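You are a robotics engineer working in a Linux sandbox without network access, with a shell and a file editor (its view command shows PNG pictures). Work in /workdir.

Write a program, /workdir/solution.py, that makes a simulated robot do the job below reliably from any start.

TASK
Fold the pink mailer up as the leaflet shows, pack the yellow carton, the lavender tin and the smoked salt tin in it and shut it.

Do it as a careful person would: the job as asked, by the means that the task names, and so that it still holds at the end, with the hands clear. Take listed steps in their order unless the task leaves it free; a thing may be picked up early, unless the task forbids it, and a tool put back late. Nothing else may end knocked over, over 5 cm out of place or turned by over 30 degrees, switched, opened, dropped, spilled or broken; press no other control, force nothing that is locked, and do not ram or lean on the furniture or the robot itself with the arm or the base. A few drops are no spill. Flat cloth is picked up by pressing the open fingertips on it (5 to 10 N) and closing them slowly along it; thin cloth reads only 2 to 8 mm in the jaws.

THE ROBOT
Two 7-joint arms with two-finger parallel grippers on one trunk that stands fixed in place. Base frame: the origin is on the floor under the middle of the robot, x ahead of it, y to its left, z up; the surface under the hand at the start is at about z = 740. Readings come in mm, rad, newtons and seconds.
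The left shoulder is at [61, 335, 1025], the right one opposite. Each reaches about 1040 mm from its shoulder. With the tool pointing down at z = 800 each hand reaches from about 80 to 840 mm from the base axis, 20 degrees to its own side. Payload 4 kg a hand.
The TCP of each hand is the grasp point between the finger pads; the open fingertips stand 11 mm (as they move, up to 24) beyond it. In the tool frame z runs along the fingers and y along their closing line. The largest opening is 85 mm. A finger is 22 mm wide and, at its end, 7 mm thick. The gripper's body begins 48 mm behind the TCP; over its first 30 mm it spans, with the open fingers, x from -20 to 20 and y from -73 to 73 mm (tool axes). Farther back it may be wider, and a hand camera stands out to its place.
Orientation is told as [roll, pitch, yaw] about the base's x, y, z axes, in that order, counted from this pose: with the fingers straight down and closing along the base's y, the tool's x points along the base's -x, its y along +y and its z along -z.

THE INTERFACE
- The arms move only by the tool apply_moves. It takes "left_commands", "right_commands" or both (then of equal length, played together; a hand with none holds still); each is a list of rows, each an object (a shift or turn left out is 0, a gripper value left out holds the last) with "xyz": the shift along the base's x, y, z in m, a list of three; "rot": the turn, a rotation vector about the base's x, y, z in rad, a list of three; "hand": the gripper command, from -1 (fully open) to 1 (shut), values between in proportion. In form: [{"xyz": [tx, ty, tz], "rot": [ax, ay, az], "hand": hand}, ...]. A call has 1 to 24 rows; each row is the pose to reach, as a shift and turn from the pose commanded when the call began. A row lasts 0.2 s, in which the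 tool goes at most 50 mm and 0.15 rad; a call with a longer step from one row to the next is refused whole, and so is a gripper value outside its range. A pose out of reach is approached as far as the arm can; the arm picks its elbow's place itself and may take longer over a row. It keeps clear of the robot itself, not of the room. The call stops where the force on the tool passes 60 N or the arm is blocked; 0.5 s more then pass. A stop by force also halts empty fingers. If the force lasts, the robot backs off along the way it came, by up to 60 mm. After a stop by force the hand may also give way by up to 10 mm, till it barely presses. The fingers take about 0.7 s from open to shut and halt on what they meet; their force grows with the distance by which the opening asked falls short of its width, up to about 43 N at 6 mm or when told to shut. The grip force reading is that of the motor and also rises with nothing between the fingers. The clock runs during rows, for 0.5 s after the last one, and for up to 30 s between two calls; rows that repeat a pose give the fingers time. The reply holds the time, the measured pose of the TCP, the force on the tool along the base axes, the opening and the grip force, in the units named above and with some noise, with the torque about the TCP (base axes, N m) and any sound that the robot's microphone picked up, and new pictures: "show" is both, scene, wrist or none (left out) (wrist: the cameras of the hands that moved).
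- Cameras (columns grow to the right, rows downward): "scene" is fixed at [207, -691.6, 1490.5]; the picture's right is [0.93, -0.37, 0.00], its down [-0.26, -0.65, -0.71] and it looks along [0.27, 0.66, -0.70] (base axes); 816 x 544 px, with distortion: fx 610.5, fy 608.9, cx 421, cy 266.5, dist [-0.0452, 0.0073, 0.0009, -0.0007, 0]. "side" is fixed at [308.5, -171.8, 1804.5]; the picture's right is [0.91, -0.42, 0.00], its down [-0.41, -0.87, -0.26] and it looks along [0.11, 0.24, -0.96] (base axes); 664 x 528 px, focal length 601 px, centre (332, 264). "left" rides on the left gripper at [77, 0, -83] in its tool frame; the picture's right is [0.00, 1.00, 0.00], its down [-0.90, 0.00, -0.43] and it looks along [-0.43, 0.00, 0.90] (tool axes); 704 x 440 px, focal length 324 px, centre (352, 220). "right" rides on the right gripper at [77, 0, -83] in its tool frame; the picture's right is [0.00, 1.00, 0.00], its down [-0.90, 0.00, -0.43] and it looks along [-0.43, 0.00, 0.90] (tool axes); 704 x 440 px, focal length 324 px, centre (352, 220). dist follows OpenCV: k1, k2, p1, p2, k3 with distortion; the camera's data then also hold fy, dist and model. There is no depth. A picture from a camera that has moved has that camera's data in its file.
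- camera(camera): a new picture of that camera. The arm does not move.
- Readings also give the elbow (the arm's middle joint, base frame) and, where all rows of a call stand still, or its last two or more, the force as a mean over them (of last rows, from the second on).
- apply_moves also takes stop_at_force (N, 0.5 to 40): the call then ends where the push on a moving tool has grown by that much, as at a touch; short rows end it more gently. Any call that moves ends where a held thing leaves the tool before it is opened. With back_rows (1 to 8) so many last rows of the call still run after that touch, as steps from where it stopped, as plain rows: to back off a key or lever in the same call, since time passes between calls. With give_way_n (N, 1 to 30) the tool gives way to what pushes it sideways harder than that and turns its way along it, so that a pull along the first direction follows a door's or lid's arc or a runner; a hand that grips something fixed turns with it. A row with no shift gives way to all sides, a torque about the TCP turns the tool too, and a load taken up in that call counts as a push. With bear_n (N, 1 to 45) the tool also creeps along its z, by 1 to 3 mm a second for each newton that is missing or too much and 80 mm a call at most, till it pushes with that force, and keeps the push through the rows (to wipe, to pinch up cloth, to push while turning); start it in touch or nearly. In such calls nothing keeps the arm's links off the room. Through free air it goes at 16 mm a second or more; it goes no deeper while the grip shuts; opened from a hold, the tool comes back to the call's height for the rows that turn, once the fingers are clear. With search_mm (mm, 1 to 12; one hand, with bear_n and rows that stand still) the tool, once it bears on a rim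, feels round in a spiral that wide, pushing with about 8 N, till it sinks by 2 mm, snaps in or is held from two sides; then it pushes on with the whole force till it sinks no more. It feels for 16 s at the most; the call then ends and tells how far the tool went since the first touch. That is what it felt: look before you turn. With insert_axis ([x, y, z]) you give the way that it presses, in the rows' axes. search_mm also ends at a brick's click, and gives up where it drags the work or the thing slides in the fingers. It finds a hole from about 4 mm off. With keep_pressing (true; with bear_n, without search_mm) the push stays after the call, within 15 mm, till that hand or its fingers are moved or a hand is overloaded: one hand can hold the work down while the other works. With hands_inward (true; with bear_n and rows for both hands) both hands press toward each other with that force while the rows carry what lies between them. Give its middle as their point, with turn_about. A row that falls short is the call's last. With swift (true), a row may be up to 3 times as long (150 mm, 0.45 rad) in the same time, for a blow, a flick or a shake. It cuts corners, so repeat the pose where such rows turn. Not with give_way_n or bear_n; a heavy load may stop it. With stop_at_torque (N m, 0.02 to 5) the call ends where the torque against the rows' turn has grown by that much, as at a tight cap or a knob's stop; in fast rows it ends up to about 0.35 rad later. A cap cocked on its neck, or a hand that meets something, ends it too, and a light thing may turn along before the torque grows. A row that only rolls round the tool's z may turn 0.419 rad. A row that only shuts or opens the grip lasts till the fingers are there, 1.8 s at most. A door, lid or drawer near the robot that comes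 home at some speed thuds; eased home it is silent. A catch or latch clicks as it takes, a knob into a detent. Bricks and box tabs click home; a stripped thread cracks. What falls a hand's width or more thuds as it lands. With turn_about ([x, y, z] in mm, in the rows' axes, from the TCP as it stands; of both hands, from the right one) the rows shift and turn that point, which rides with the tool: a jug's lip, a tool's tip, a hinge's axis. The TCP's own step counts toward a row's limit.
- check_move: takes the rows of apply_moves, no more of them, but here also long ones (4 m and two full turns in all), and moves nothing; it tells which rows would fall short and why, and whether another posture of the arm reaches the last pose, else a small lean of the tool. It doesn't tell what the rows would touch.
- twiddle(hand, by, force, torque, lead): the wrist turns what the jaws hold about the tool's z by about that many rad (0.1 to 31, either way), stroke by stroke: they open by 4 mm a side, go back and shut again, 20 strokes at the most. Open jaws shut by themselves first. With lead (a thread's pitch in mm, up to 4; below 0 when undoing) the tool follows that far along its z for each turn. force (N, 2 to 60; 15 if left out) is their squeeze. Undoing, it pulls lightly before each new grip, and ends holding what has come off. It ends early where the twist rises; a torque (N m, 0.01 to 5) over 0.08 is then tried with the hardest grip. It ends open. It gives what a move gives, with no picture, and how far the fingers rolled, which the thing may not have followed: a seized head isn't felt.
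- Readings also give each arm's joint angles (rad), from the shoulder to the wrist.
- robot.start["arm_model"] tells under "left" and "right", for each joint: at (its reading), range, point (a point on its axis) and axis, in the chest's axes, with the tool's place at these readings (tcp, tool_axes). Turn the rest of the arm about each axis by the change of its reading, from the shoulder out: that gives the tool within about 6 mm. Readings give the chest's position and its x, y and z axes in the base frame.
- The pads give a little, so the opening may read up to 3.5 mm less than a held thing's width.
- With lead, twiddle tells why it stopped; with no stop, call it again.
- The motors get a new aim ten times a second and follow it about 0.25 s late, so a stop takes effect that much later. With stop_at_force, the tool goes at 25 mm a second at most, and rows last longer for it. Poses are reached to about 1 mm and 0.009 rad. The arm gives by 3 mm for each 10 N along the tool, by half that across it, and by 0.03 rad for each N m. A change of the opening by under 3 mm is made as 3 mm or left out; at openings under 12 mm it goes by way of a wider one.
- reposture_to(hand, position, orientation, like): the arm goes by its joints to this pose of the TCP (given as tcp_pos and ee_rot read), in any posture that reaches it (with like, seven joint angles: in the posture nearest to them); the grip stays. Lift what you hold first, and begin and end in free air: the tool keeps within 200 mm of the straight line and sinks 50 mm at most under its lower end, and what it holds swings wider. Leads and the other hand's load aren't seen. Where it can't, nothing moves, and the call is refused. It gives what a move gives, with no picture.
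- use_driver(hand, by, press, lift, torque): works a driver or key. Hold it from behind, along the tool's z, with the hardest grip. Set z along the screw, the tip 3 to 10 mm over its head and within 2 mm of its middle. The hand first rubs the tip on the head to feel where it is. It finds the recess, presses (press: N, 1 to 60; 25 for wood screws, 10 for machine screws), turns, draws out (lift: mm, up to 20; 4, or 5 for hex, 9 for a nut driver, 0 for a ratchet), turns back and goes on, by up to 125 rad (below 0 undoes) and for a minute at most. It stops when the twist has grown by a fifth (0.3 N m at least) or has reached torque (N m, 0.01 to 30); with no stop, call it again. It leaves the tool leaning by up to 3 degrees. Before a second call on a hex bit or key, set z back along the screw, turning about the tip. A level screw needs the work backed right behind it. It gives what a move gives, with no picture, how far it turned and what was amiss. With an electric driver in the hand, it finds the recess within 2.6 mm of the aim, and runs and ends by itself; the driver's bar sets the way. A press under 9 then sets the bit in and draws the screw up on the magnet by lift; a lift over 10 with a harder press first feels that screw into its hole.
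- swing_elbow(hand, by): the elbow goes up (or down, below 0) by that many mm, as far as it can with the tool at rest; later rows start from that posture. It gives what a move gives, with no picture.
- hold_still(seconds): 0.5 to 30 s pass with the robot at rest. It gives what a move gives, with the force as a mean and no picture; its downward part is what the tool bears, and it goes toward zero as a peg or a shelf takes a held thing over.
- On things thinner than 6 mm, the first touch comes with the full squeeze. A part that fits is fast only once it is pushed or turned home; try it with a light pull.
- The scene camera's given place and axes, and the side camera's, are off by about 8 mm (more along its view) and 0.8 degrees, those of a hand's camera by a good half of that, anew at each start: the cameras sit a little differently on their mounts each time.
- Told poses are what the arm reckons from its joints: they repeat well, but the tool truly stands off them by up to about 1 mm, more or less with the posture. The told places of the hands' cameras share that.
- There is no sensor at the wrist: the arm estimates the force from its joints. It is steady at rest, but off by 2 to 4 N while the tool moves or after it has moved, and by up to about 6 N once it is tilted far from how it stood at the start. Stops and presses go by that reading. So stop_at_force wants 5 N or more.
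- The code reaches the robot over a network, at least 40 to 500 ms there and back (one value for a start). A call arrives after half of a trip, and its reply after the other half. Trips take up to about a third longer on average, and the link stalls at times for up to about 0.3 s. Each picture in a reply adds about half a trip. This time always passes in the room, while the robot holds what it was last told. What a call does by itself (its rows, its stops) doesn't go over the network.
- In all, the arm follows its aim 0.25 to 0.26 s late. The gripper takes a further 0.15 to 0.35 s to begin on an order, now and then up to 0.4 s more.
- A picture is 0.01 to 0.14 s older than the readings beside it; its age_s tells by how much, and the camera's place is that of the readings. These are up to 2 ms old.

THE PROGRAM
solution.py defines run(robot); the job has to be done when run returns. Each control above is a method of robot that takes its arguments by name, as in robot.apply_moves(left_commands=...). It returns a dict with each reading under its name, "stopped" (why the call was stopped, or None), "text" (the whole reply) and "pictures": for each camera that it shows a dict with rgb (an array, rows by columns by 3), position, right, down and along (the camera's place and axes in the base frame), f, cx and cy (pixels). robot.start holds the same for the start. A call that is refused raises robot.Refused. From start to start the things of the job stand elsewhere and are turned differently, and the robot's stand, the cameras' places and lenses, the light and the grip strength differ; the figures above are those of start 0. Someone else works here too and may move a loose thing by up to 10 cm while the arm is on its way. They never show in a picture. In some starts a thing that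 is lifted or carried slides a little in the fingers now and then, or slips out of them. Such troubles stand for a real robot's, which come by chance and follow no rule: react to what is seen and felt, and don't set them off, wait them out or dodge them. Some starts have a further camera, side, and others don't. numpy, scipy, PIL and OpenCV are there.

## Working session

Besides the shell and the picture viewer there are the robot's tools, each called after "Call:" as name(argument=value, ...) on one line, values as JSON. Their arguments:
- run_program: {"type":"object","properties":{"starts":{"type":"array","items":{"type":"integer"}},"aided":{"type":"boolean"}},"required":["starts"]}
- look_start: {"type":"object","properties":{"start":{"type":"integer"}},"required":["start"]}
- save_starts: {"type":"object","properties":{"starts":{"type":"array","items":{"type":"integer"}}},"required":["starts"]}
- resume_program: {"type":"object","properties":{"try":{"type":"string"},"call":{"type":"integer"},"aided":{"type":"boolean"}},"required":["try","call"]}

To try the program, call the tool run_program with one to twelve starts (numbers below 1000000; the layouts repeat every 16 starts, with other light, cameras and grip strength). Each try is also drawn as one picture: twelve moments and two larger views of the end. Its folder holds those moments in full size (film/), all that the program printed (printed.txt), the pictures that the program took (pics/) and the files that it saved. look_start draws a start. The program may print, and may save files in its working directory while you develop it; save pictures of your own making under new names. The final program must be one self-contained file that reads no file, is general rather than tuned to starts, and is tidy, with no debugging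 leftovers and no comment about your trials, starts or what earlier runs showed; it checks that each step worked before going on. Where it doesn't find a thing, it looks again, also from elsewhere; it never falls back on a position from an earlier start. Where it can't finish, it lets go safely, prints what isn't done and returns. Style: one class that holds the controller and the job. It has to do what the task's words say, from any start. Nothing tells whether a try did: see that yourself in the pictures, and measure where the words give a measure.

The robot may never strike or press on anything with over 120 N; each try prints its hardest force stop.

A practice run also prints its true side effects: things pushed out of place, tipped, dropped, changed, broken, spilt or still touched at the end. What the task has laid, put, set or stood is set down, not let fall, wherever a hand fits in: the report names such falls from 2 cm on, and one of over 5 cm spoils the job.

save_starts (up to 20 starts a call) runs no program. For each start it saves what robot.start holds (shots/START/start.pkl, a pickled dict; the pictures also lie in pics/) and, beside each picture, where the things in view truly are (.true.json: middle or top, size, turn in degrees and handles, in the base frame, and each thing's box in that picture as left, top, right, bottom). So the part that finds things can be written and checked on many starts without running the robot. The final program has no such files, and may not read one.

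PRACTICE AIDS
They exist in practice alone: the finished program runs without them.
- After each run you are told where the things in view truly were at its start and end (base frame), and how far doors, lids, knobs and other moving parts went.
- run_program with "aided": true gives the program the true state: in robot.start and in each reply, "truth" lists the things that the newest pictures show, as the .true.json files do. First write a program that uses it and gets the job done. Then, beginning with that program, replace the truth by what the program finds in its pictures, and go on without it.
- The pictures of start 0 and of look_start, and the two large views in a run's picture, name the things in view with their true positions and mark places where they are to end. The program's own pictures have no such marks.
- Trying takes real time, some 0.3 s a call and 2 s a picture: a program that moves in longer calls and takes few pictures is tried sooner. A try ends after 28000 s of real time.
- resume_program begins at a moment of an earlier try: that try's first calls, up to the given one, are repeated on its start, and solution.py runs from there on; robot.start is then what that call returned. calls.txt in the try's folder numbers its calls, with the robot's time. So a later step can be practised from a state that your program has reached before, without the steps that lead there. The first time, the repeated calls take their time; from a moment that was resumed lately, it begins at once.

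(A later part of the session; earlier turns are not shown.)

```bash
cd /workdir; ls; cat mk.sh; wc -l p*.py; cat p3.py
```

```text
dev.py
drop.py
dry.py
e.py
ev.py
exp.py
fs.py
geo.py
job.py
lk.py
mk.sh
mont.py
old
p0.py
p1.py
p2.py
p3.py
p4.py
pics
rp.py
runs
shots
solution.py
start0
t1.py
t2.py
v
viz.py
vt.py
#!/bin/bash
# mk.sh        -> job.py and solution.py (final form)
# mk.sh dev [STOP_AFTER] -> solution.py with logging, state saving and resume
cd /workdir
( cat p0.py; echo; cat p1.py; echo; cat p2.py; echo; cat p3.py p4.py ) > job.py
if [ "$1" = dev ]; then ( cat job.py; echo "STOP_AFTER = '$2'"; cat dev.py ) > solution.py; else cp job.py solution.py; fi
python3 -c "import ast;ast.parse(open('solution.py').read())"
  197 p0.py
  264 p1.py
  218 p2.py
  414 p3.py
  278 p4.py
 1371 total
    # ---------------------------------------------------------------- finding the things and room to work

    def find_blank(self, views):
        for _ in range(2):
            place = self.rough_place(views, 'blank')
            if place is not None:
                self.model.update(zip(POSE, place))
                self.model['yaw'] = wrap(self.model['yaw'] + 90) - 90
                return True
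            views = [self.picture(hand) for hand in SIDES] + self.room_pictures()
        return False

    def take_posture(self, waypoints):
        """Brings both arms to their waypoints with the elbows outward, nearer to the shoulder if need be."""
        waiting = dict(waypoints)
        for nearer in (0.0, 0.0, 0.12, 0.25):
            for hand, (tcp, axes, opening) in list(waiting.items()):
                position = tcp + nearer * (np.array([250, SHOULDER[hand][1], tcp[2]]) - tcp)
                try:
                    self.take(self.robot.reposture_to(
                        hand=hand, position=position.tolist(), like=[-0.4, 0.5, -1.0, 1.45, 0.45, 1.4, 2.5],
                        orientation=Rotation.from_matrix(axes @ TOOL_DOWN).as_euler('xyz').tolist()))
                except self.robot.Refused:
                    continue
                self.resync()
                del waiting[hand]
        if waiting:
            raise RuntimeError('an arm cannot take its working posture')

    def keep_posture(self):
        """Sets an arm right, high over the table, whose wrist has flipped or whose elbow has swung inward."""
        for hand, s in SIDES.items():
            angles = self.reply[hand + '_joint angles']
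            if angles[2] > 0.2 or angles[5] < 0:
                high = self.in_base((400, self.model['y'] - 280 * s, 330), TOOL_DOWN, 30)
                self.go(**{hand: [self.lookout(hand, 250), high]})
                self.take_posture({hand: high})
                self.go(hold=1, **{hand: [self.lookout(hand, 250), self.lookout(hand)]})

    def survey(self):
        """Finds the blank, the tray and the items, and measures how the hand cameras sit on their mounts."""
        room = [self.make_view(name, picture) for name, picture in self.reply.get('pictures', {}).items()]
        seen = self.find_blank(room)
        for x, y in ((450, 200), (450, -100), (550, 50)):
            if seen:
                x, y = (self.model['x'], self.model['y']) + 78 * polar(self.model['yaw'] + 90)
            over = {hand: self.in_base((x - 40, y - 150 * s, 225), TOOL_DOWN, 30) for hand, s in SIDES.items()}
            self.take_posture(over)
            views = []
            for ways in (over,
                         {hand: self.in_base((x + 20, y - 130 * s, 170), upright((1, 0)), 30)
                          for hand, s in SIDES.items()},
                         {hand: self.in_base((x - 40, y - 170 * s, 130), lean((0, -s), 25, (0, s)), 30)
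                          for hand, s in SIDES.items()}):
                self.go(hold=1, **ways)
                views += [self.picture(hand) for hand in SIDES]
            seen = self.find_blank(views)
            if not seen:
                continue
            model = self.match_silhouette(views, self.model, dict(x=6, y=6, yaw=2))[0]
            model = self.match_edges(views, model, {'x': 30, 'y': 30, 'yaw': 10, **MOUNT}, (20, 16, 12, 9, 6, 4, 3, 3))
            if min(self.edge_support([view], model)[1].mean() for view in views) < 0.55:
                continue
            self.model = model
            self.resync()
            self.span = panel_corners(model)[..., 0].min(), panel_corners(model)[..., 0].max()
            self.find_tray(room + views)
            return
        raise RuntimeError('the flat mailer was not found')

    def find_tray(self, views):
        for y in (None, -150, -350):
            if y:
                self.go(right=self.in_base((480, y, 260), TOOL_DOWN, 30), hold=1)
                views = [self.picture('right')] + self.room_pictures()
            self.tray = self.rough_place(views, 'tray')
            if self.tray is not None:
                for name in ITEMS:
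                    place = self.rough_place(views, name, self.tray)
                    self.items[name] = self.tray if place is None else place
                return
        raise RuntimeError('the tray was not found')

    def work_place(self, before, behind, beside):
        """A pose for the mailer, square to the robot, with this much free table before and behind the middle
        of its floor and beside it toward the tray."""
        x = min(max(425, self.span[0] + before), self.span[1] - behind)
        y = 230
        flap = np.array([(u, -v) for u in (-60, 0, 60) for v in np.linspace(0, beside - 15, 12)])
        walls = np.array([(u, -140) for u in range(-120, 230, 20)])
        while self.tray_gap(np.vstack([flap, walls]) + (x, y)) < 15:
            y += 3
        return dict(x=x, y=y, yaw=-90.0)

    def slide_to(self, goal, grip, **other):
        """Slides the mailer to a pose, round the tray; grip names the hand and gives its waypoint."""
        start, way = self.model, []
        for part in np.linspace(0, 1, 7)[1:]:
            self.model = {**start, **{key: start[key] + part * (goal[key] - start[key]) for key in POSE}}
            if part < 1:
                self.model['x'] -= max(panel_corners(self.model)[..., 0].max() - self.span[1], 0)
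                while self.tray_gap(panel_corners(self.model)[..., :2].reshape(-1, 2)) < 25:
                    self.model['y'] += 5
            way.append(grip[1]())
        self.go(step=30, hold=1, **{grip[0]: way}, **{hand: [make()] for hand, make in other.items()})

    # ---------------------------------------------------------------- ways of holding the mailer

    def pinch(self, hand, opening=0.0, y=-54.0, z=27.0):
        """The waypoint with the fingers on both faces of the front wall."""
        s = SIDES[hand]
        return self.at((s * (32 + (z - 27) * 0.4), y, z), lean((s, 0), 22, (-s, 0)), opening)

    def pinch_front(self, hand):
        y = -54 - 33 * polar(self.model['front'])[0]
        self.go(**{hand: [self.pinch(hand, 50, y - 4, 125), self.pinch(hand, 50, y, 80)]})
        self.go(step=30, hold=3, **{hand: [self.pinch(hand, 50, y), self.pinch(hand)]})
        if not 1 < self.gap(hand) < 6:
            raise RuntimeError('the front wall is not in the fingers')
        self.model['front'] = 90.0

    def free_front(self, hand, rest):
        """Opens the pinch, following the front wall as it springs back to about its rest angle."""
        y = -54 - 27 * polar(rest)[0]
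        self.go(step=6, **{hand: [self.pinch(hand, 30, (y - 54) / 2)] + [self.pinch(hand, 50, y)] * 2})
        self.go(**{hand: self.pinch(hand, 50, y, 110)})
        self.model['front'] = rest

    def side_grip(self, hand, opening=0.0, z=25.0, y=-13.0, x=84.5):
        """The waypoint with the fingers astride a double side wall."""
        return self.at((SIDES[hand] * x, y, z), lean((0, -1), 6, (0, -1)), opening)

    def grip_side(self, hand, y=-13.0):
        self.go(**{hand: [self.side_grip(hand, 30, 105, y - 12), self.side_grip(hand, 30, 26, y)]})
        self.go(hold=3, **{hand: self.side_grip(hand, 0, 26, y)})
        if not 6 < self.gap(hand) < 13:
            raise RuntimeError('the %s wall is not in the fingers' % hand)

    def free_side(self, hand, y=-13.0):
        self.go(**{hand: [self.side_grip(hand, 30, 26, y)] * 3 + [self.side_grip(hand, 30, 105, y - 12)]})

    def slide_back(self):
        """Brings the folded mailer, while its lid stands open, back to its work place if it has been shifted."""
        goal = self.work_place(75, 150, 150)
        astray = max(abs(self.model[key] - goal[key]) / limit for key, limit in zip(POSE, (30, 30, 10)))
        if astray > 1 and len(self.locked) == 2 and self.lid_angle() < 20:
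            self.grip_side('left', -25)
            self.slide_to(goal, ('left', lambda: self.side_grip('left', 0, 26, -25)),
                          right=lambda: self.lookout('right', 250))
            self.free_side('left', -25)
            self.inspect()

    def on_flap(self, hand, z):
        """The waypoint with the open fingertips over the flat side flap."""
        s = SIDES[hand]
        return self.touch((s * (190 + max(z, 0) / 12), 0, z), -EZ, lean((s, 0), 30, (-s, 0)), 66)

    def hold_flap(self, hand):
        self.go(**{hand: self.on_flap(hand, 25)})
        self.press(hand, self.on_flap(hand, -13))

    def on_floor(self, hand, z):
        """The waypoint with the open fingertips over the mailer's floor, in front of the standing lid."""
        y = np.interp(z, (25, 70, 110), (-10, -30, -50))
        return self.touch((17 * SIDES[hand], y, z), -EZ, lean((0, -1), 16, (0, -1)), 56)

    def on_rim(self, z):
        """The waypoint with the left hand's open fingertips over the top of the left wall."""
        return self.at((np.interp(z, (70, 100, 205), (-93, -105, -135)), 0, z), lean((-1, 0), 22, (-1, 0)), 56)

    def hold_rim(self):
        self.go(left=[self.at((-200, -25, 150), lean((-1, 0), 22, (0, 1)), 56),
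                      self.at((-190, 0, 130), lean((-1, 0), 22, (-1, 0)), 56), self.on_rim(100), self.on_rim(70)])
        self.press('left', self.on_rim(53))

    def free_rim(self):
        self.go(left=[self.on_rim(70), self.on_rim(100), self.at((-190, 0, 130), lean((-1, 0), 22, (-1, 0)), 30),
                      self.at((-200, -25, 150), lean((-1, 0), 22, (0, 1)), 30)])

    # ---------------------------------------------------------------- front and back wall

    def raise_front(self):
        """One hand holds the floor down; a finger of the other lifts the front wall by its edge and
        pushes it over."""
        pusher = 'right' if self.model['yaw'] > -115 else 'left'
        holder, s = OTHER[pusher], SIDES[pusher]
        holding = turn(EZ, -self.model['yaw']) @ lean((0, s), 30, (-1, 0))

        def hold(y, z):
            return self.touch((-5 * s, y, z), -EZ, holding)

        def finger(out, z):
            return self.touch((30 * s, -65 - out, z), -EZ, lean((s, 0), 12, (0, 1)))

        self.go(**{holder: [self.aim[holder], hold(33, 40)], pusher: [finger(68, 130), finger(68, 110)]})
        self.press(holder, hold(33, BOARD - 12))
        low = BOARD - 12 * np.clip(37 / self.push(holder), 1, 1.7)
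        self.confirm(pusher)
        self.go(step=30, **{pusher: finger(68, 11)})
        self.go(step=6, **{holder: hold(31, low), pusher: finger(68, -1)})
        # The edge is pushed hard enough to rise by friction; the holder pulls against that, or the blank would slide.
        self.go(step=6, hold=1, **{holder: [hold(29, low), hold(23, low)], pusher: [finger(61, -1), finger(53, -1)]})
        push = -polar(self.model['yaw'] + 90) @ self.reply[pusher + '_contact_force'][:2]
        depth = 8 + np.clip(0.6 * (18 - push), -2, 7)
        lift = [61 * polar(a) - (depth, 1) for a in (0, *range(0, 51, 5))]
        over = (16, 48), (5, 46), (-5, 41), (-20, 36), (-30, 34)
        self.go(step=10, hold=1, **{holder: hold(31 - depth, low), pusher: [finger(*p) for p in (*lift, *over)]})
        self.go(step=14, **{pusher: [finger(*p) for p in ((-20, 40), (0, 45), (22, 48))]})
        self.go(**{pusher: finger(40, 130), holder: [hold(33, 30), hold(33, 110)]})
        self.model['front'] = 75.0

    def lid_edge(self, back):
        """The waypoint with the left finger behind the far edge of the lid, at this angle of the back wall."""
        y, z = 218 * polar(back)
        return self.at((-20, y + 68, z - 23.5), upright((1, 0)))

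    def raise_back(self):
        """The right hand takes the front wall, slides the blank to a free place and tips the floor up against
        the back wall, which the left holds down.  The left then gets under the lid and lifts it."""
        self.pinch_front('right')
        self.slide_to(self.work_place(60, 302, 230), ('right', lambda: self.pinch('right')),
                      left=lambda: self.lookout('left'))
        self.confirm('left')

        def hold(z):
            return self.touch((-45, 95, z), -EZ, lean((-1, 0.35), 31, (0, 1)))

        def tipped(angle):
            y, z = 108 * polar(angle)
            return self.at((32, 54 - y, z + 27), lean((1, 0), 22, (-1, 0)))

        behind = self.at((-20, 290, 150), upright((1, 0)))
        if self.model['back'] < 12:
            self.go(left=[self.at((-110, 95, 110), lean((-1, 0.35), 31, (0, 1))), hold(40)])
            self.press('left', hold(-14))
            self.go(right=[tipped(a) for a in range(7, 78, 7)], hold=2)
            self.go(right=[tipped(a) for a in (70, 60, 50, 42)])
            aside = self.at((-200, 130, 145), lean((-1, 0.35), 31, (0, 1)))
            self.go(left=[self.at((-60, 100, 45), lean((-1, 0.35), 31, (0, 1))), aside], step=40)
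            self.go(right=[tipped(a) for a in (35, 25, 15, 8, 3, 0)],
                    left=[aside, aside, self.at((-120, 230, 190), lean((-1, 0), 10, (1, 1))), behind])
        else:
            self.go(left=[self.at((-120, 230, 190), lean((-1, 0), 10, (1, 0))), behind])
        self.go(left=[self.lid_edge(a) for a in (*range(22, 100, 7), 104)], hold=3)
        self.go(left=[self.lid_edge(a) for a in range(95, 54, -10)] + [self.at((-20, 210, 230), upright((1, 0)))])
        self.model['back'] = 38.0
        self.slide_to(self.work_place(75, 190, 268), ('right', lambda: self.pinch('right')),
                      left=lambda: self.lookout('left', 200))
        self.free_front('right', 52.0)

    def on_wall(self, end, x, angle, radius, axes):
        """The waypoint with a fingertip on the outside of the back (end 1) or front (end -1) wall."""
        along, inward = polar(angle) * (end, 1), polar(angle + 90) * (end, 1)
        return self.touch((x, *((54 * end, 1.5) + radius * along - 1.5 * inward)), (0, *inward), axes)

    def set_back(self):
        """Folds the back wall right over and holds it there, so that it springs back to upright."""
        axes = lean((0, 1), 8, (1, 0))
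        rest = self.model['back']
        self.hold_flap('right')
        self.confirm('left')
        y, z = 220 * polar(rest - 4)
        start = [self.at((-190, 70 + y / 2, 200), lean((-1, 0), 10, (1, 0))),
                 self.at((-20, y + 72, max(z + 60, 190)), upright((1, 0)))]
        face = (108, 195), (116, 195), (124, 195), (130, 195), (133, 150), (135, 100), (137, 56)
        self.go(left=start + [self.lid_edge(a) for a in np.linspace(min(rest - 4, 90), 98, 9)]
                + [self.on_wall(1, -10, *f, axes) for f in face])
        self.go(left=self.at((-10, 8, 30), axes))
        self.bear_down('left', [self.at((-10, y, z), axes) for y, z in ((3, 19), (2, 14), (1, 9.5), (2, 5), (4, 1))])
        self.wait(10)
        face = (160, 47), (150, 50), (137, 54), (135, 100), (133, 150), (130, 195), (122, 195), (114, 195), (106, 195)
        self.go(left=[self.on_wall(1, -10, *f, axes) for f in face] + [self.lid_edge(a) for a in range(100, 74, -5)]
                + [self.at((-200, 135, 180), lean((-1, 0), 20, (1, 0)))])
        self.go(right=self.on_flap('right', 60))
        self.model['back'] = 95.0

    def set_front(self):
        """Folds the front wall right over and holds it there, so that it springs back to upright."""
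        axes = lean((0, -1), 8, (-1, 0))
        self.hold_flap('left')
        self.confirm('right')
        way = [self.at(p, axes) for p in ((150, -125, 110), (25, -125, 90), (25, -122, 28), (25, -90, 34))]
        self.go(right=way + [self.on_wall(-1, 25, *f, axes) for f in ((100, 48), (120, 52), (135, 52))], step=30)
        self.go(right=[self.on_wall(-1, 25, *f, axes) for f in ((148, 51), (160, 47), (172, 46))], hold=1)
        self.wait(10)
        face = (160, 47), (150, 50), (135, 52), (120, 52), (100, 50), (90, 48), (80, 48), (70, 48)
        self.go(right=[self.on_wall(-1, 25, *f, axes) for f in face], step=10)
        self.go(right=self.at((40, -95, 110), axes), left=self.on_flap('left', 60))
        self.model['front'] = 92.0

    # ---------------------------------------------------------------- ears and side walls

    def fold_ears(self, hand):
        """The other hand holds the floor; a finger swings each ear of this side well past square."""
        s, holder = SIDES[hand], OTHER[hand]
        self.go(**{holder: [self.on_floor(holder, z) for z in (110, 70, 25)]})
        self.press(holder, self.on_floor(holder, -9))
        self.confirm(hand)
        square = lean((s, 0), 50, (0, -1))
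        self.go(**{hand: self.at((s * 175, -60, 100), square)})
        for end, name in ((-1, hand + ' front ear'), (1, hand + ' back ear')):
            def finger(angle, radius=33.0, z=13.0):
                x, y = radius * polar(angle)
                axes = lean((s, end * np.interp(angle, (-30, 60), (0, -0.25))), 50, (0, -1))
                return self.at((s * (84.5 + x), end * (56 - y), z), axes)

            if self.model[name] >= EAR_FOLDED:
                continue
            way = [self.at((s * 170, -120, 60), square)] if end < 0 else [self.at((s * 165, 0, 25), square)]
            way += [self.at((s * 160, end * 118, 16), square), finger(-76, 60)]
            way += [finger(a, np.interp(a, (-60, -15), (44, 33))) for a in range(-60, 136, 15)]
            self.go(hold=5, **{hand: way})
            way = [finger(a) for a in (115, 95, 75, 55)] + [finger(45, 55, 20), self.at((s * 160, 0, 25), square)]
            self.go(**{hand: way})
            self.model[name] = 86.0
        self.go(**{hand: self.at((s * 185, -15, 100), lean((s, 0), 40, (0, -1))),
                   holder: [self.on_floor(holder, z) for z in (25, 70, 110)]})

    def lift_flap(self, hand, pivot, tilt):
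        """The holding hand tilts the mailer about a line pivot mm to its side, a finger gets under the raised
        side flap and creases it by standing it up once."""
        s, holder = SIDES[hand], OTHER[hand]
        axes = lean((s, 0), 55, (-s, 0))
        level = self.aim[holder]
        yaw = turn(EZ, self.model['yaw'])
        line, roll = yaw @ (-s * pivot, 0, 0) + (self.model['x'], self.model['y'], TABLE), turn(yaw @ EY, -s * tilt)
        tilted = line + roll @ (level[0] - line), roll @ level[1], 0.0
        self.go(hold=1, **{hand: [self.at((s * 245, -10, 70), axes), self.at((s * 240, -10, 14), axes)],
                           holder: [level, tilted]})
        self.go(**{hand: self.at((s * 192, -10, 13), axes)})
        self.go(step=12, **{holder: level})

        def finger(angle, push):
            return self.at(side_point(s, angle, 7, 6, 34) + (-s * push, -12, 0) - 11 * axes[:, 0], axes)

        way = [finger(a, a / 30) for a in (*range(14, 92, 11), 91, 91)] + [finger(a, -2) for a in (78, 64, 50, 36, 24)]
        way += [self.at((s * 235, -12, 50), axes), self.at((s * 215, -12, 120), lean((s, 0), 35, (-s, 0)), 30)]
        self.go(hold=1, **{hand: way})

    def roll_flap(self, hand):
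        """Stands the outer wall up with one open finger and rolls the inner wall over the ears, till the
        fingers squeeze the two walls together."""
        s = SIDES[hand]

        def finger(point, tilt, opening=55.0, offset=6.0):
            axes = turn(EX, 6) @ lean((s, 0), tilt, (0, -1))
            inward = axes[:, 1] * -np.sign(axes[0, 1]) * s
            return self.at(point - inward * (opening / 2 + offset) + (0, -13, 0), axes, opening)

        def squeeze(kink, along, tilt):
            top = min(0.72 * kink, 92)
            point = side_point(s, 90, top, kink - top, along)
            return finger(point, tilt, (91 - s * point[0]) / polar(tilt)[0], 0)

        kink = np.clip(self.model[hand + ' top'] + self.model[hand + ' inner'], 20, 80)
        start = side_point(s, 24, kink / 2, kink / 2, 44)
        self.go(**{hand: [finger(start + (s * 50, 0, 35), 30), finger(start + (s * 30, 0, -12), 30)]})
        self.go(**{hand: [finger(side_point(s, a, kink / 2, kink / 2, 44), 35) for a in range(24, 91, 6)]})
        self.go(**{hand: [finger(side_point(s, 90, k / 2, k / 2, 44), 39.4 - k / 5)
                          for k in range(30, 91, 10) if k > kink]})
        self.go(hold=1, **{hand: [squeeze(100, 42, 17), squeeze(110, 42, 13), squeeze(120, 42, 9)] + [
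            squeeze(k, 24 + k * 0.15, max(0, 56 - k * 0.4)) for k in range(126, 157, 6)]})
        self.go(hold=4, **{hand: [self.side_grip(hand, opening, z, x=min(85, 90.5 - opening / 2))
                                  for opening, z in ((26, 20), (22, 21), (18, 23), (14, 25), (0, 26))]})

    def lock_side(self, hand):
        """The inner finger holds the tabs over their slots and strokes them in; then the shut fingers press
        on the top of the double wall."""
        self.go(hold=3, **{hand: [self.side_grip(hand, 0, 24, x=90)] * 2 + [self.side_grip(hand, 13, 22, x=90)]})
        self.go(step=2, hold=1, **{hand: self.side_grip(hand, 13, 13, x=90)})
        if not self.clicks:
            self.go(step=2, hold=1, **{hand: [self.side_grip(hand, 13, z, x=96) for z in (13, 6)]})
        self.go(**{hand: [self.side_grip(hand, opening, z, x=85)
                          for opening, z in ((13, 13), (24, 13), (24, 15), (24, 74))]})
        self.go(hold=3, **{hand: self.side_grip(hand, 0, 74, x=83)})
        for z in (57, 53, 49, 45):
            self.go(step=8, hold=2, **{hand: self.side_grip(hand, 0, z, x=82.5)})
            if self.push(hand) > 30:
                break
        self.go(**{hand: [self.side_grip(hand, 0, 74, x=83), self.side_grip(hand, 30, 105, -25, 100)]})

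    def fold_side(self, hand):
        """Raises an outer side wall and rolls its inner wall in.  The other hand holds the front wall or,
        once that is done, its own side wall."""
        holder, names = OTHER[hand], [hand + part for part in (' outer', ' top', ' inner')]
        if holder in self.locked:
            self.grip_side(holder)
        else:
            self.pinch_front(holder)
            self.slide_to(self.work_place(75, 150, 268), (holder, lambda: self.pinch(holder)),
                          **{hand: lambda: self.lookout(hand)})
        self.confirm(hand)
        for _ in range(3):
            if self.model[names[0]] > 25:
                break
            self.lift_flap(hand, *((89.5, 7) if holder in self.locked else (213, 8)))
            self.loose |= set(names)
            if not self.look(hand, folds={names[0]: (0, 63)}):
                raise RuntimeError('the mailer is not where it was')
        else:
            raise RuntimeError('the %s flap does not come up' % hand)
        self.roll_flap(hand)
        self.model.update(dict.fromkeys(names, 54.0))
        self.lock_side(hand)
        if self.clicks:
            self.locked.add(hand)
            self.model.update(dict.fromkeys(names + [hand + ' front ear', hand + ' back ear'], 90.0))
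        if holder not in self.locked:
            return self.free_front(holder, 90.0)
        if hand in self.locked:
            self.slide_to(self.work_place(75, 150, 150), (holder, lambda: self.side_grip(holder, 0, 26)),
                          **{hand: lambda: self.lookout(hand)})
        self.free_side(holder)
```

```bash
cd /workdir; cat p0.py p2.py
```

```text
"""Fold the pink mailer, pack the yellow carton and the two tins in it and shut it.

Lengths are in mm, angles in degrees.  Fingertip places are told in the mailer's frame: the origin is
on the table under the middle of its floor, X runs to the right along the front wall, Y toward the
back wall and the lid, Z up.  The mailer is followed with a model of hinged panels that is fitted to
the pictures of the hand cameras.
"""
import re
from contextlib import suppress

import cv2
import numpy as np
from scipy.spatial.transform import Rotation

TABLE = 740.0
BOARD = 3.0
EX, EY, EZ = np.eye(3)
TOOL_DOWN = np.diag([-1.0, 1.0, -1.0])
SIDES = {'left': -1, 'right': 1}
OTHER = {'left': 'right', 'right': 'left'}
SHOULDER = {hand: np.array([60.0, -330.0 * s, 1025.0]) for hand, s in SIDES.items()}
POSE = ('x', 'y', 'yaw')
ITEMS = ('yellow carton', 'lavender tin', 'smoked salt tin')
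EAR_FOLDED = 72.0
# How far a hand camera may sit off its mount (shift, turn) and the hand off its told place (shift).
MOUNT = {(hand, k): spread for hand in SIDES for k, spread in enumerate([5] * 3 + [0.5] * 3 + [0.6] * 3)}


def unit(v):
    v = np.asarray(v, float)
    return v / np.linalg.norm(v)


def turn(axis, angle):
    """Rotation matrix about a unit axis."""
    return cv2.Rodrigues(np.asarray(axis, float) * np.radians(angle))[0]


def polar(angle):
    return np.array([np.cos(np.radians(angle)), np.sin(np.radians(angle))])


def wrap(angle, period=360.0):
    return (angle + period / 2) % period - period / 2


def tip_length(opening):
    """How far the fingertips stand beyond the TCP at this opening."""
    return np.sqrt(57.5 ** 2 - (opening / 2 - 5.7) ** 2) - 33.4


def lean(toward, angle, camera):
    """Tool axes with the wrist leaning toward one level direction and the camera facing another."""
    z = -np.array([*(unit(toward) * polar(angle)[1]), polar(angle)[0]])
    x = np.array([*camera, 0.0])
    x = unit(x - z * (x @ z))
    return np.column_stack([x, np.cross(z, x), z])


def upright(camera):
    """Tool axes with the fingers straight down and the camera facing a level direction."""
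    return lean((1, 0), 0, camera)


def split_axes(axes, side):
    """Tool axes as a tilt (two values) and a heading of the camera that stays within the wrist's travel."""
    across = np.cross(-EZ, axes[:, 2])
    tilt = across * np.arctan2(np.linalg.norm(across), -axes[2, 2]) / max(np.linalg.norm(across), 1e-9)
    camera = cv2.Rodrigues(-tilt)[0] @ axes[:, 0]
    heading = np.degrees(np.arctan2(camera[1], camera[0]))
    return np.array([*np.degrees(tilt[:2]), wrap(heading - 45 * side) + 45 * side])


def join_axes(angles):
    return cv2.Rodrigues(np.radians([*angles[:2], 0]))[0] @ turn(EZ, angles[2] + 180) @ TOOL_DOWN


def side_point(side, outer, top, inner, along):
    """A point on the outside of an inner side wall, this far from its fold, at these three fold angles."""
    x, z = ((88, 1.5) + 61 * polar(outer) + 6.5 * polar(outer + top) + along * polar(outer + top + inner)
            + 1.5 * polar(outer + top + inner - 90))
    return np.array([side * x, 0, z])


def lid_point(lid, along, tuck=0.0, down=0.0):
    """Y and Z of a point on the outside of the lid or, with tuck and down, of its tuck flap."""
    return (54, 62.5) + along * polar(90 + lid) + down * polar(90 + lid + tuck) + 1.5 * polar(lid + tuck)


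def blank_panels():
    """The flat blank: name -> (parent, point on the hinge, hinge axis, convex outline)."""
    panels = {
        'floor': (None, (0, 0), (1, 0), [(-88, -54), (88, -54), (88, 54), (-88, 54)]),
        'front': ('floor', (0, -54), (-1, 0), [(-85, -115), (85, -115), (85, -54), (-85, -54)]),
        'back': ('floor', (0, 54), (1, 0), [(-85, 54), (85, 54), (85, 115), (-85, 115)]),
        'lid': ('back', (0, 115), (1, 0), [(-77.5, 115), (77.5, 115), (77.5, 219.5), (-77.5, 219.5)]),
        'tuck': ('lid', (0, 219.5), (1, 0), [(-72.5, 219.5), (72.5, 219.5), (72.5, 258), (66.3, 268.6), (55.5, 274.5),
                                             (-55.5, 274.5), (-66.3, 268.6), (-72.5, 258)])}
    for side, s in SIDES.items():
        for name, parent, outline in (
                ('front ear', 'front', [(85, -113), (109.5, -112), (135, -97), (135, -57.5), (85, -57.5)]),
                ('back ear', 'back', [(85, 57.5), (135, 57.5), (135, 97), (109.5, 112), (85, 113)]),
                ('outer', 'floor', [(88, -55.5), (149.2, -55.5), (149.2, 55.5), (88, 55.5)]),
                ('top', side + ' outer', [(149.2, -51.3), (156, -51.3), (156, 51.3), (149.2, 51.3)]),
                ('inner', side + ' top', [(156, -51.3), (215.5, -48.7), (215.5, 48.7), (156, 51.3)]),
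                ('wing', 'lid', [(77.5, 117), (90, 120), (101, 126.7), (111.3, 137), (121.5, 150), (129.3, 162),
                                 (129.3, 195.3), (77.5, 213.3)])):
            panels[side + ' ' + name] = (parent, (s * outline[0][0], 0), (0, -s),
                                         [(s * x, y) for x, y in outline][::s])
    return {name: (parent, np.array([*point, BOARD / 2]), np.array([*axis, 0.0]), np.array(outline, float))
            for name, (parent, point, axis, outline) in panels.items()}


PANELS = blank_panels()
FOLDS = tuple(PANELS)[1:]


def panel_shapes():
    """Per panel its corners, its bounding planes and which of these are pink (faces and folds, but not
    cut edges); and points along all edges as rows of panel index, place and direction."""
    corners = np.zeros((len(PANELS), 16, 3))
    planes = np.zeros((len(PANELS), 10, 4), np.float32)
    pink = np.ones((len(PANELS), 10), bool)
    samples = []
    for i, (name, (_, _, _, outline)) in enumerate(PANELS.items()):
        hinges = [(point[:2], axis[:2]) for child, (parent, point, axis, _) in PANELS.items()
                  if parent and name in (child, parent)]
        corners[i] = [(*outline[k % len(outline)], z) for k in range(8) for z in (0, BOARD)]
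        planes[i] = (0, 0, -1, 0)
        planes[i, 9] = (0, 0, 1, BOARD)
        for k, (a, b) in enumerate(zip(outline, np.roll(outline, -1, 0))):
            along = unit(b - a)
            normal = np.array([along[1], -along[0]])
            planes[i, k] = (*normal, 0, normal @ a)
            pink[i, k] = any(abs(normal @ axis) < 0.01 and abs(normal @ (a - point)) < 1 for point, axis in hinges)
            count = int(np.linalg.norm(b - a) / 7) + 1
            samples += [(i, *(a + (b - a) * (j + 0.5) / count), z, *along, 0)
                        for j in range(count) for z in (0, BOARD)]
    return corners, planes, pink, np.array(samples)


CORNERS, PLANES, PLANE_IS_PINK, EDGE_POINTS = panel_shapes()


def panel_frames(model):
    """Rotations and shifts that take the panels from the flat blank to their places in the base frame."""
    frames = {'floor': (turn(EZ, model['yaw']), np.array([model['x'], model['y'], TABLE]))}
    for name in FOLDS:
        parent, point, axis, _ = PANELS[name]
        rot, shift = frames[parent]
        fold = turn(axis, model[name])
        frames[name] = rot @ fold, shift + rot @ (point - fold @ point)
    return np.array([f[0] for f in frames.values()]), np.array([f[1] for f in frames.values()])


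def panel_corners(model):
    rots, shifts = panel_frames(model)
    return CORNERS @ rots.transpose(0, 2, 1) + shifts[:, None]


def cast_rays(origin, rays, frames):
    """Where each ray first meets the mailer, in ray lengths, and whether it is pink there."""
    rots, shifts = frames
    normals = PLANES[..., :3] @ rots.transpose(0, 2, 1)
    room = (PLANES[..., 3] - np.einsum('pkj,pj->pk', normals, origin - shifts)).astype(np.float32)
    slope = normals.astype(np.float32) @ rays.T.astype(np.float32) + np.float32(1e-9)
    reach = room[..., None] / slope
    entry = np.where(slope < 0, reach, -np.inf)
    first = entry.max(1)
    first[(first <= 0) | (first > np.where(slope > 0, reach, np.inf).min(1))] = np.inf
    panel, ray = first.argmin(0), np.arange(len(rays))
    depth = first[panel, ray]
    return depth, np.isfinite(depth) & PLANE_IS_PINK[panel, entry[panel, :, ray].argmax(1)]


def clip_convex(points, heights):
    """Points that span the part of a convex body above a plane, from its points' heights over that plane."""
    above = heights > 0
    share = heights[above, None] / (heights[above, None] - heights[~above])
    cuts = points[above, None] + share[..., None] * (points[~above] - points[above, None])
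    return np.vstack([points[above], cuts.reshape(-1, 3)])


def rectangle(length, width):
    return np.array([(-1, -1), (1, -1), (1, 1), (-1, 1)]) * (length / 2, width / 2)


CIRCLE = np.array([polar(a) for a in range(0, 360, 10)])
# Per thing: outlines from above, height, period of its yaw, ranges of log(red / green) and log(blue / green).
THINGS = {
    'blank': ([panel[3] for panel in PANELS.values()], BOARD, 360, (0.16, 1.2), (-0.3, 0.2)),
    'tray': ([rectangle(150, 260)], 8, 180, (0.4, 1.3), (-1.6, -0.33)),
    'yellow carton': ([rectangle(80, 36)], 22, 180, (-0.03, 0.33), (-3.0, -0.55)),
    'lavender tin': ([CIRCLE * 23.5], 25, 1, (0.22, 1.2), (0.2, 2.0)),
    'smoked salt tin': ([CIRCLE * 23.5], 25, 1, (-2.0, -0.09), (-1.0, 0.1))}


    def ground(self, place):
        """Height of what an item stands on at this place: the mailer's floor, the tray or the table."""
        if self.in_mailer(place):
            return TABLE + BOARD
        return TABLE + (4 if self.tray_gap(place[:2]) < 0 else 0)

    def in_mailer(self, place):
        return bool((abs(self.to_mailer(place)) < (80, 52)).all())

    def to_mailer(self, place):
        return (np.asarray(place)[:2] - (self.model['x'], self.model['y'])) @ turn(EZ, self.model['yaw'])[:2, :2]

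    def tray_gap(self, points):
        """Least distance of level points from the tray's rim, below 0 within it."""
        outside = abs((np.atleast_2d(points) - self.tray[:2]) @ turn(EZ, self.tray[2])[:2, :2]) - (75, 130)
        return (np.linalg.norm(np.maximum(outside, 0), axis=1) + np.minimum(outside.max(1), 0)).min()

    def fit_mailer(self, views, model, folds):
        """The model fitted to the views, and how well it suits them (0 to 1); folds gives the ranges of the
        folds that may have changed a lot."""
        for rough in (True, False, False) if folds else (True,):
            for name in sorted(folds, key=FOLDS.index):
                model = self.scan_fold(views, model, name, *folds[name])
            if rough:
                model = self.match_silhouette(views, model, dict(x=6, y=6, yaw=2), 3)[0]
            model = self.match_edges(views, model, dict(x=20, y=20, yaw=8, **dict.fromkeys(sorted(self.loose), 5)))
        support = self.edge_support(views, model)[1]
        return model, support.sum() / max(len(support), 60)

    def look(self, *hands, folds=None):
        """Brings the model up to date with new pictures; False if they don't show the mailer as expected."""
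        self.loose |= set(folds or ())
        views = [self.picture(hand) for hand in hands]
        model, support = self.fit_mailer(views, self.model, folds or {})
        if support < 0.7:
            wide = {name: (self.model[name] - 42, self.model[name] + 42) for name in self.loose}
            model, support = max((model, support), self.fit_mailer(views, self.model, {**wide, **(folds or {})}),
                                 key=lambda fit: fit[1])
        if support < 0.45:
            return False
        self.model = model
        return True

    def confirm(self, hand, folds=None):
        """A last look by the hand that is about to work on the mailer."""
        before = self.model
        if not self.look(hand, folds=folds) or np.linalg.norm(self.to_mailer((before['x'], before['y']))) > 12:
            raise RuntimeError('the mailer is not where it was')

    def inspect(self, folds=None):
        """Looks at the mailer with both hands; if it has gone, finds it from higher up and looks again."""
        for height in (0, 230, 280):
            if height:
                self.go(**{hand: self.lookout(hand, height) for hand in SIDES}, hold=1)
                views = [self.picture(hand) for hand in SIDES] + self.room_pictures()
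                starts = [{**self.model, 'x': self.model['x'] + x, 'y': self.model['y'] + y}
                          for x in (-80, 0, 80) for y in (-80, 0, 80)]
                found = [self.match_silhouette(views, start, dict(x=24, y=24, yaw=12)) for start in starts]
                self.model = max(found, key=lambda f: f[1])[0]
            self.go(**{hand: self.lookout(hand) for hand in SIDES}, hold=1)
            self.keep_posture()
            self.resync()
            if self.look(*SIDES, folds=folds):
                return
        raise RuntimeError('the mailer cannot be made out')

    # ---------------------------------------------------------------- motion

    def take(self, reply):
        self.reply = {**self.reply, **reply}
        self.clicks += sum(line.count('click') for line in reply['text'].splitlines() if line.startswith('heard'))

    def tool_pose(self, hand):
        """The measured TCP and tool axes in the base frame."""
        offset = [self.model[hand, k] for k in (6, 7, 8)]
        return (np.array(self.reply[hand + '_tcp_pos']) + offset,
                Rotation.from_euler('xyz', self.reply[hand + '_ee_rot']).as_matrix() @ TOOL_DOWN)

    def resync(self, hands=SIDES):
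        for hand in hands:
            self.aim[hand] = (*self.tool_pose(hand), self.aim[hand][2])

    def gap(self, hand):
        return self.reply[hand + '_opening']

    def push(self, hand):
        return np.linalg.norm(self.reply[hand + '_contact_force'])

    @staticmethod
    def in_base(tip, axes, opening=0.0):
        """A waypoint (TCP, tool axes, opening) from the middle of the fingertips, its height over the table."""
        return np.array(tip, float) + TABLE * EZ - axes[:, 2] * tip_length(opening), axes, opening

    def at(self, tip, axes, opening=0.0):
        """A waypoint from fingertips and tool axes in the mailer's frame."""
        yaw = turn(EZ, self.model['yaw'])
        return self.in_base(yaw @ tip + (self.model['x'], self.model['y'], 0), yaw @ axes, opening)

    def touch(self, point, direction, axes, opening=0.0):
        """The waypoint at which the fingertip corner that leads in a direction is at a point."""
        corners = np.array([(x, s * (opening / 2 + y), z) for x in (-11, 11) for s in (-1, 1)
                            for y, z in ((4, 0), (13, -8))]) @ axes.T
        lead = corners @ direction
        return self.at(point - corners[lead > lead.max() - 0.05].mean(0), axes, opening)

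    def lookout(self, hand, height=150):
        """The waypoint from which a hand's camera looks straight down on its half of the mailer."""
        s, (x, y) = SIDES[hand], np.clip((self.model['x'], self.model['y']), (280, 60), (540, 380))
        return self.in_base((x - 15, y - 150 * s, height), lean((0, -s), 25, (0, s)), 30)

    def round_lid(self, waypoint):
        """The right hand's way to a waypoint; it passes the standing lid and its flat wing well to the side."""
        ends = self.aim['right'], waypoint
        x, y = np.transpose([self.to_mailer(end[0]) for end in ends])
        if y[0] * y[1] > 0 and x.min() > 150:
            return [waypoint]
        shifts = np.outer(np.maximum(260 - x, 0), turn(EZ, self.model['yaw']) @ EX)
        return [(tcp + shift, axes, opening) for (tcp, axes, opening), shift in zip(ends, shifts)] + [waypoint]

    @staticmethod
    def stretch(hand, waypoint):
        """Distance of the wrist from the shoulder at a waypoint."""
        return np.linalg.norm(waypoint[0] - 310 * waypoint[1][:, 2] - SHOULDER[hand])

    def plan_rows(self, ways, step):
        """Rows along the hands' waypoints, leg by leg in step with each other, and the leg of each row."""
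        rows, legs = {hand: [] for hand in ways}, []
        for leg in range(max(map(len, ways.values()))):
            ends, count = {}, 1
            for hand, way in ways.items():
                ends[hand] = [np.array([*tcp, *split_axes(axes, SIDES[hand]), opening]) for tcp, axes, opening
                              in ((rows[hand] or [self.aim[hand]])[-1], way[min(leg, len(way) - 1)])]
                turns = Rotation.from_matrix([join_axes(p[3:6]) for p in np.linspace(*ends[hand], 9)])
                swing = 8 * (turns[1:] * turns[:-1].inv()).magnitude().max()
                count = max(count, np.linalg.norm(ends[hand][1][:3] - ends[hand][0][:3]) / step, swing / 0.145)
            count = int(np.ceil(count - 1e-6))
            legs += [leg] * count
            for hand in ways:
                rows[hand] += [(p[:3], join_axes(p[3:6]), p[6]) for p in np.linspace(*ends[hand], count + 1)[1:]]
        return rows, legs

    def go(self, step=45.0, hold=0, feel=None, **ways):
        """Moves the hands (left=, right=) through a waypoint or a list of them, at step mm a row at most,
        and rests there for hold rows.  With feel, meeting that force on the way is an error."""
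        ways = {hand: way if isinstance(way, list) else [way] for hand, way in ways.items()}
        rows, legs = self.plan_rows(ways, step)
        legs += legs[-1:] * hold
        for first in range(0, len(legs), 24):
            chunk = {hand: (rows[hand] + rows[hand][-1:] * hold)[first:first + 24] for hand in ways}
            options = dict(stop_at_force=feel) if feel else {}
            self.take(self.robot.apply_moves(**options, **{hand + '_commands': [
                dict(xyz=((tcp - self.aim[hand][0]) / 1000).tolist(), hand=1 - round(float(opening), 1) / 42.5,
                     rot=Rotation.from_matrix(axes @ self.aim[hand][1].T).as_rotvec().tolist())
                for tcp, axes, opening in chunk[hand]] for hand in ways}))
            stopped = self.reply['stopped']
            row = re.search(r'row (\d+)', stopped or '')
            done = min(int(row.group(1)), len(legs) - first) if row else 0
            self.aim.update({hand: chunk[hand][done - 1] for hand in ways})
            rest = {hand: ways.get(hand, [self.aim[hand]]) for hand in SIDES}
            if stopped:
                self.resync()
                if self.load or 'left the tool' not in stopped:
                    raise RuntimeError(stopped)
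                # Such a stop also comes when fingers leave the card they press on; it takes both hands' push.
                leg = legs[max(first + done - 2, 0)]
                return self.go(step, hold, feel, **{hand: way[min(leg, len(way) - 1):] for hand, way in rest.items()})
            short = [hand for hand in ways if hand + ' hand out of reach' in self.reply['text'] and self.push(hand) < 8
                     and np.linalg.norm(self.tool_pose(hand)[0] - self.aim[hand][0]) > 2.5]
            self.resync(short)
            if short and first + 24 < len(legs):
                leg = legs[first + 24]
                return self.go(step, hold, feel, **{hand: way[min(leg, len(way) - 1):] for hand, way in ways.items()})

    def wait(self, seconds):
        self.take(self.robot.hold_still(seconds=seconds))

    def press(self, hand, waypoint, least=8.0):
        """Presses on the card with a holding hand and checks that it bears."""
        self.go(step=11, hold=1, **{hand: waypoint})
        if self.push(hand) < least:
            raise RuntimeError('the %s hand does not hold the mailer down' % hand)

    def bear_down(self, hand, way):
        """Presses on through waypoints, giving the creases time to yield wherever the push grows high."""
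        for waypoint in way:
            for _ in range(4):
                if self.push(hand) > 42:
                    self.wait(2)
            self.go(hold=1, **{hand: waypoint})

    def withdraw(self):
        """Puts a held item back, lets go, backs out along the fingers and lifts both hands over the mailer's sides."""
        self.resync()
        if self.load:
            (name, source), self.load = self.load, None
            tcp, axes, opening = self.aim['right']
            high = max(tcp[2], TABLE + 110)
            if self.gap('right') < opening + 3:
                self.items[name] = np.array([*tcp[:2], 0])
            else:
                with suppress(RuntimeError):
                    self.go(right=(np.array([*tcp[:2], high]), axes, opening), step=30)
                    self.go(right=self.round_lid((np.array([*source[0][:2], high]), *source[1:])), step=30)
                    self.go(right=(source[0] + 15 * EZ, *source[1:]), step=30)
                    self.go(right=source, step=6, hold=1)
        for hand in SIDES:
            for backing in (70, 0):
                self.resync()
                tcp, axes, opening = self.aim[hand]
                opening = min(max(opening, self.gap(hand)) + 16, 85)
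                back = tcp - backing * axes[:, 2]
                high = np.array([*back[:2], max(back[2], TABLE + 260)])
                with suppress(RuntimeError):
                    self.go(step=30, **{hand: [(point, axes, opening) for point in (tcp, tcp, tcp, back, high)]})
                    break
        with suppress(RuntimeError):
            self.go(**{hand: self.lookout(hand, 250) for hand in SIDES})
```

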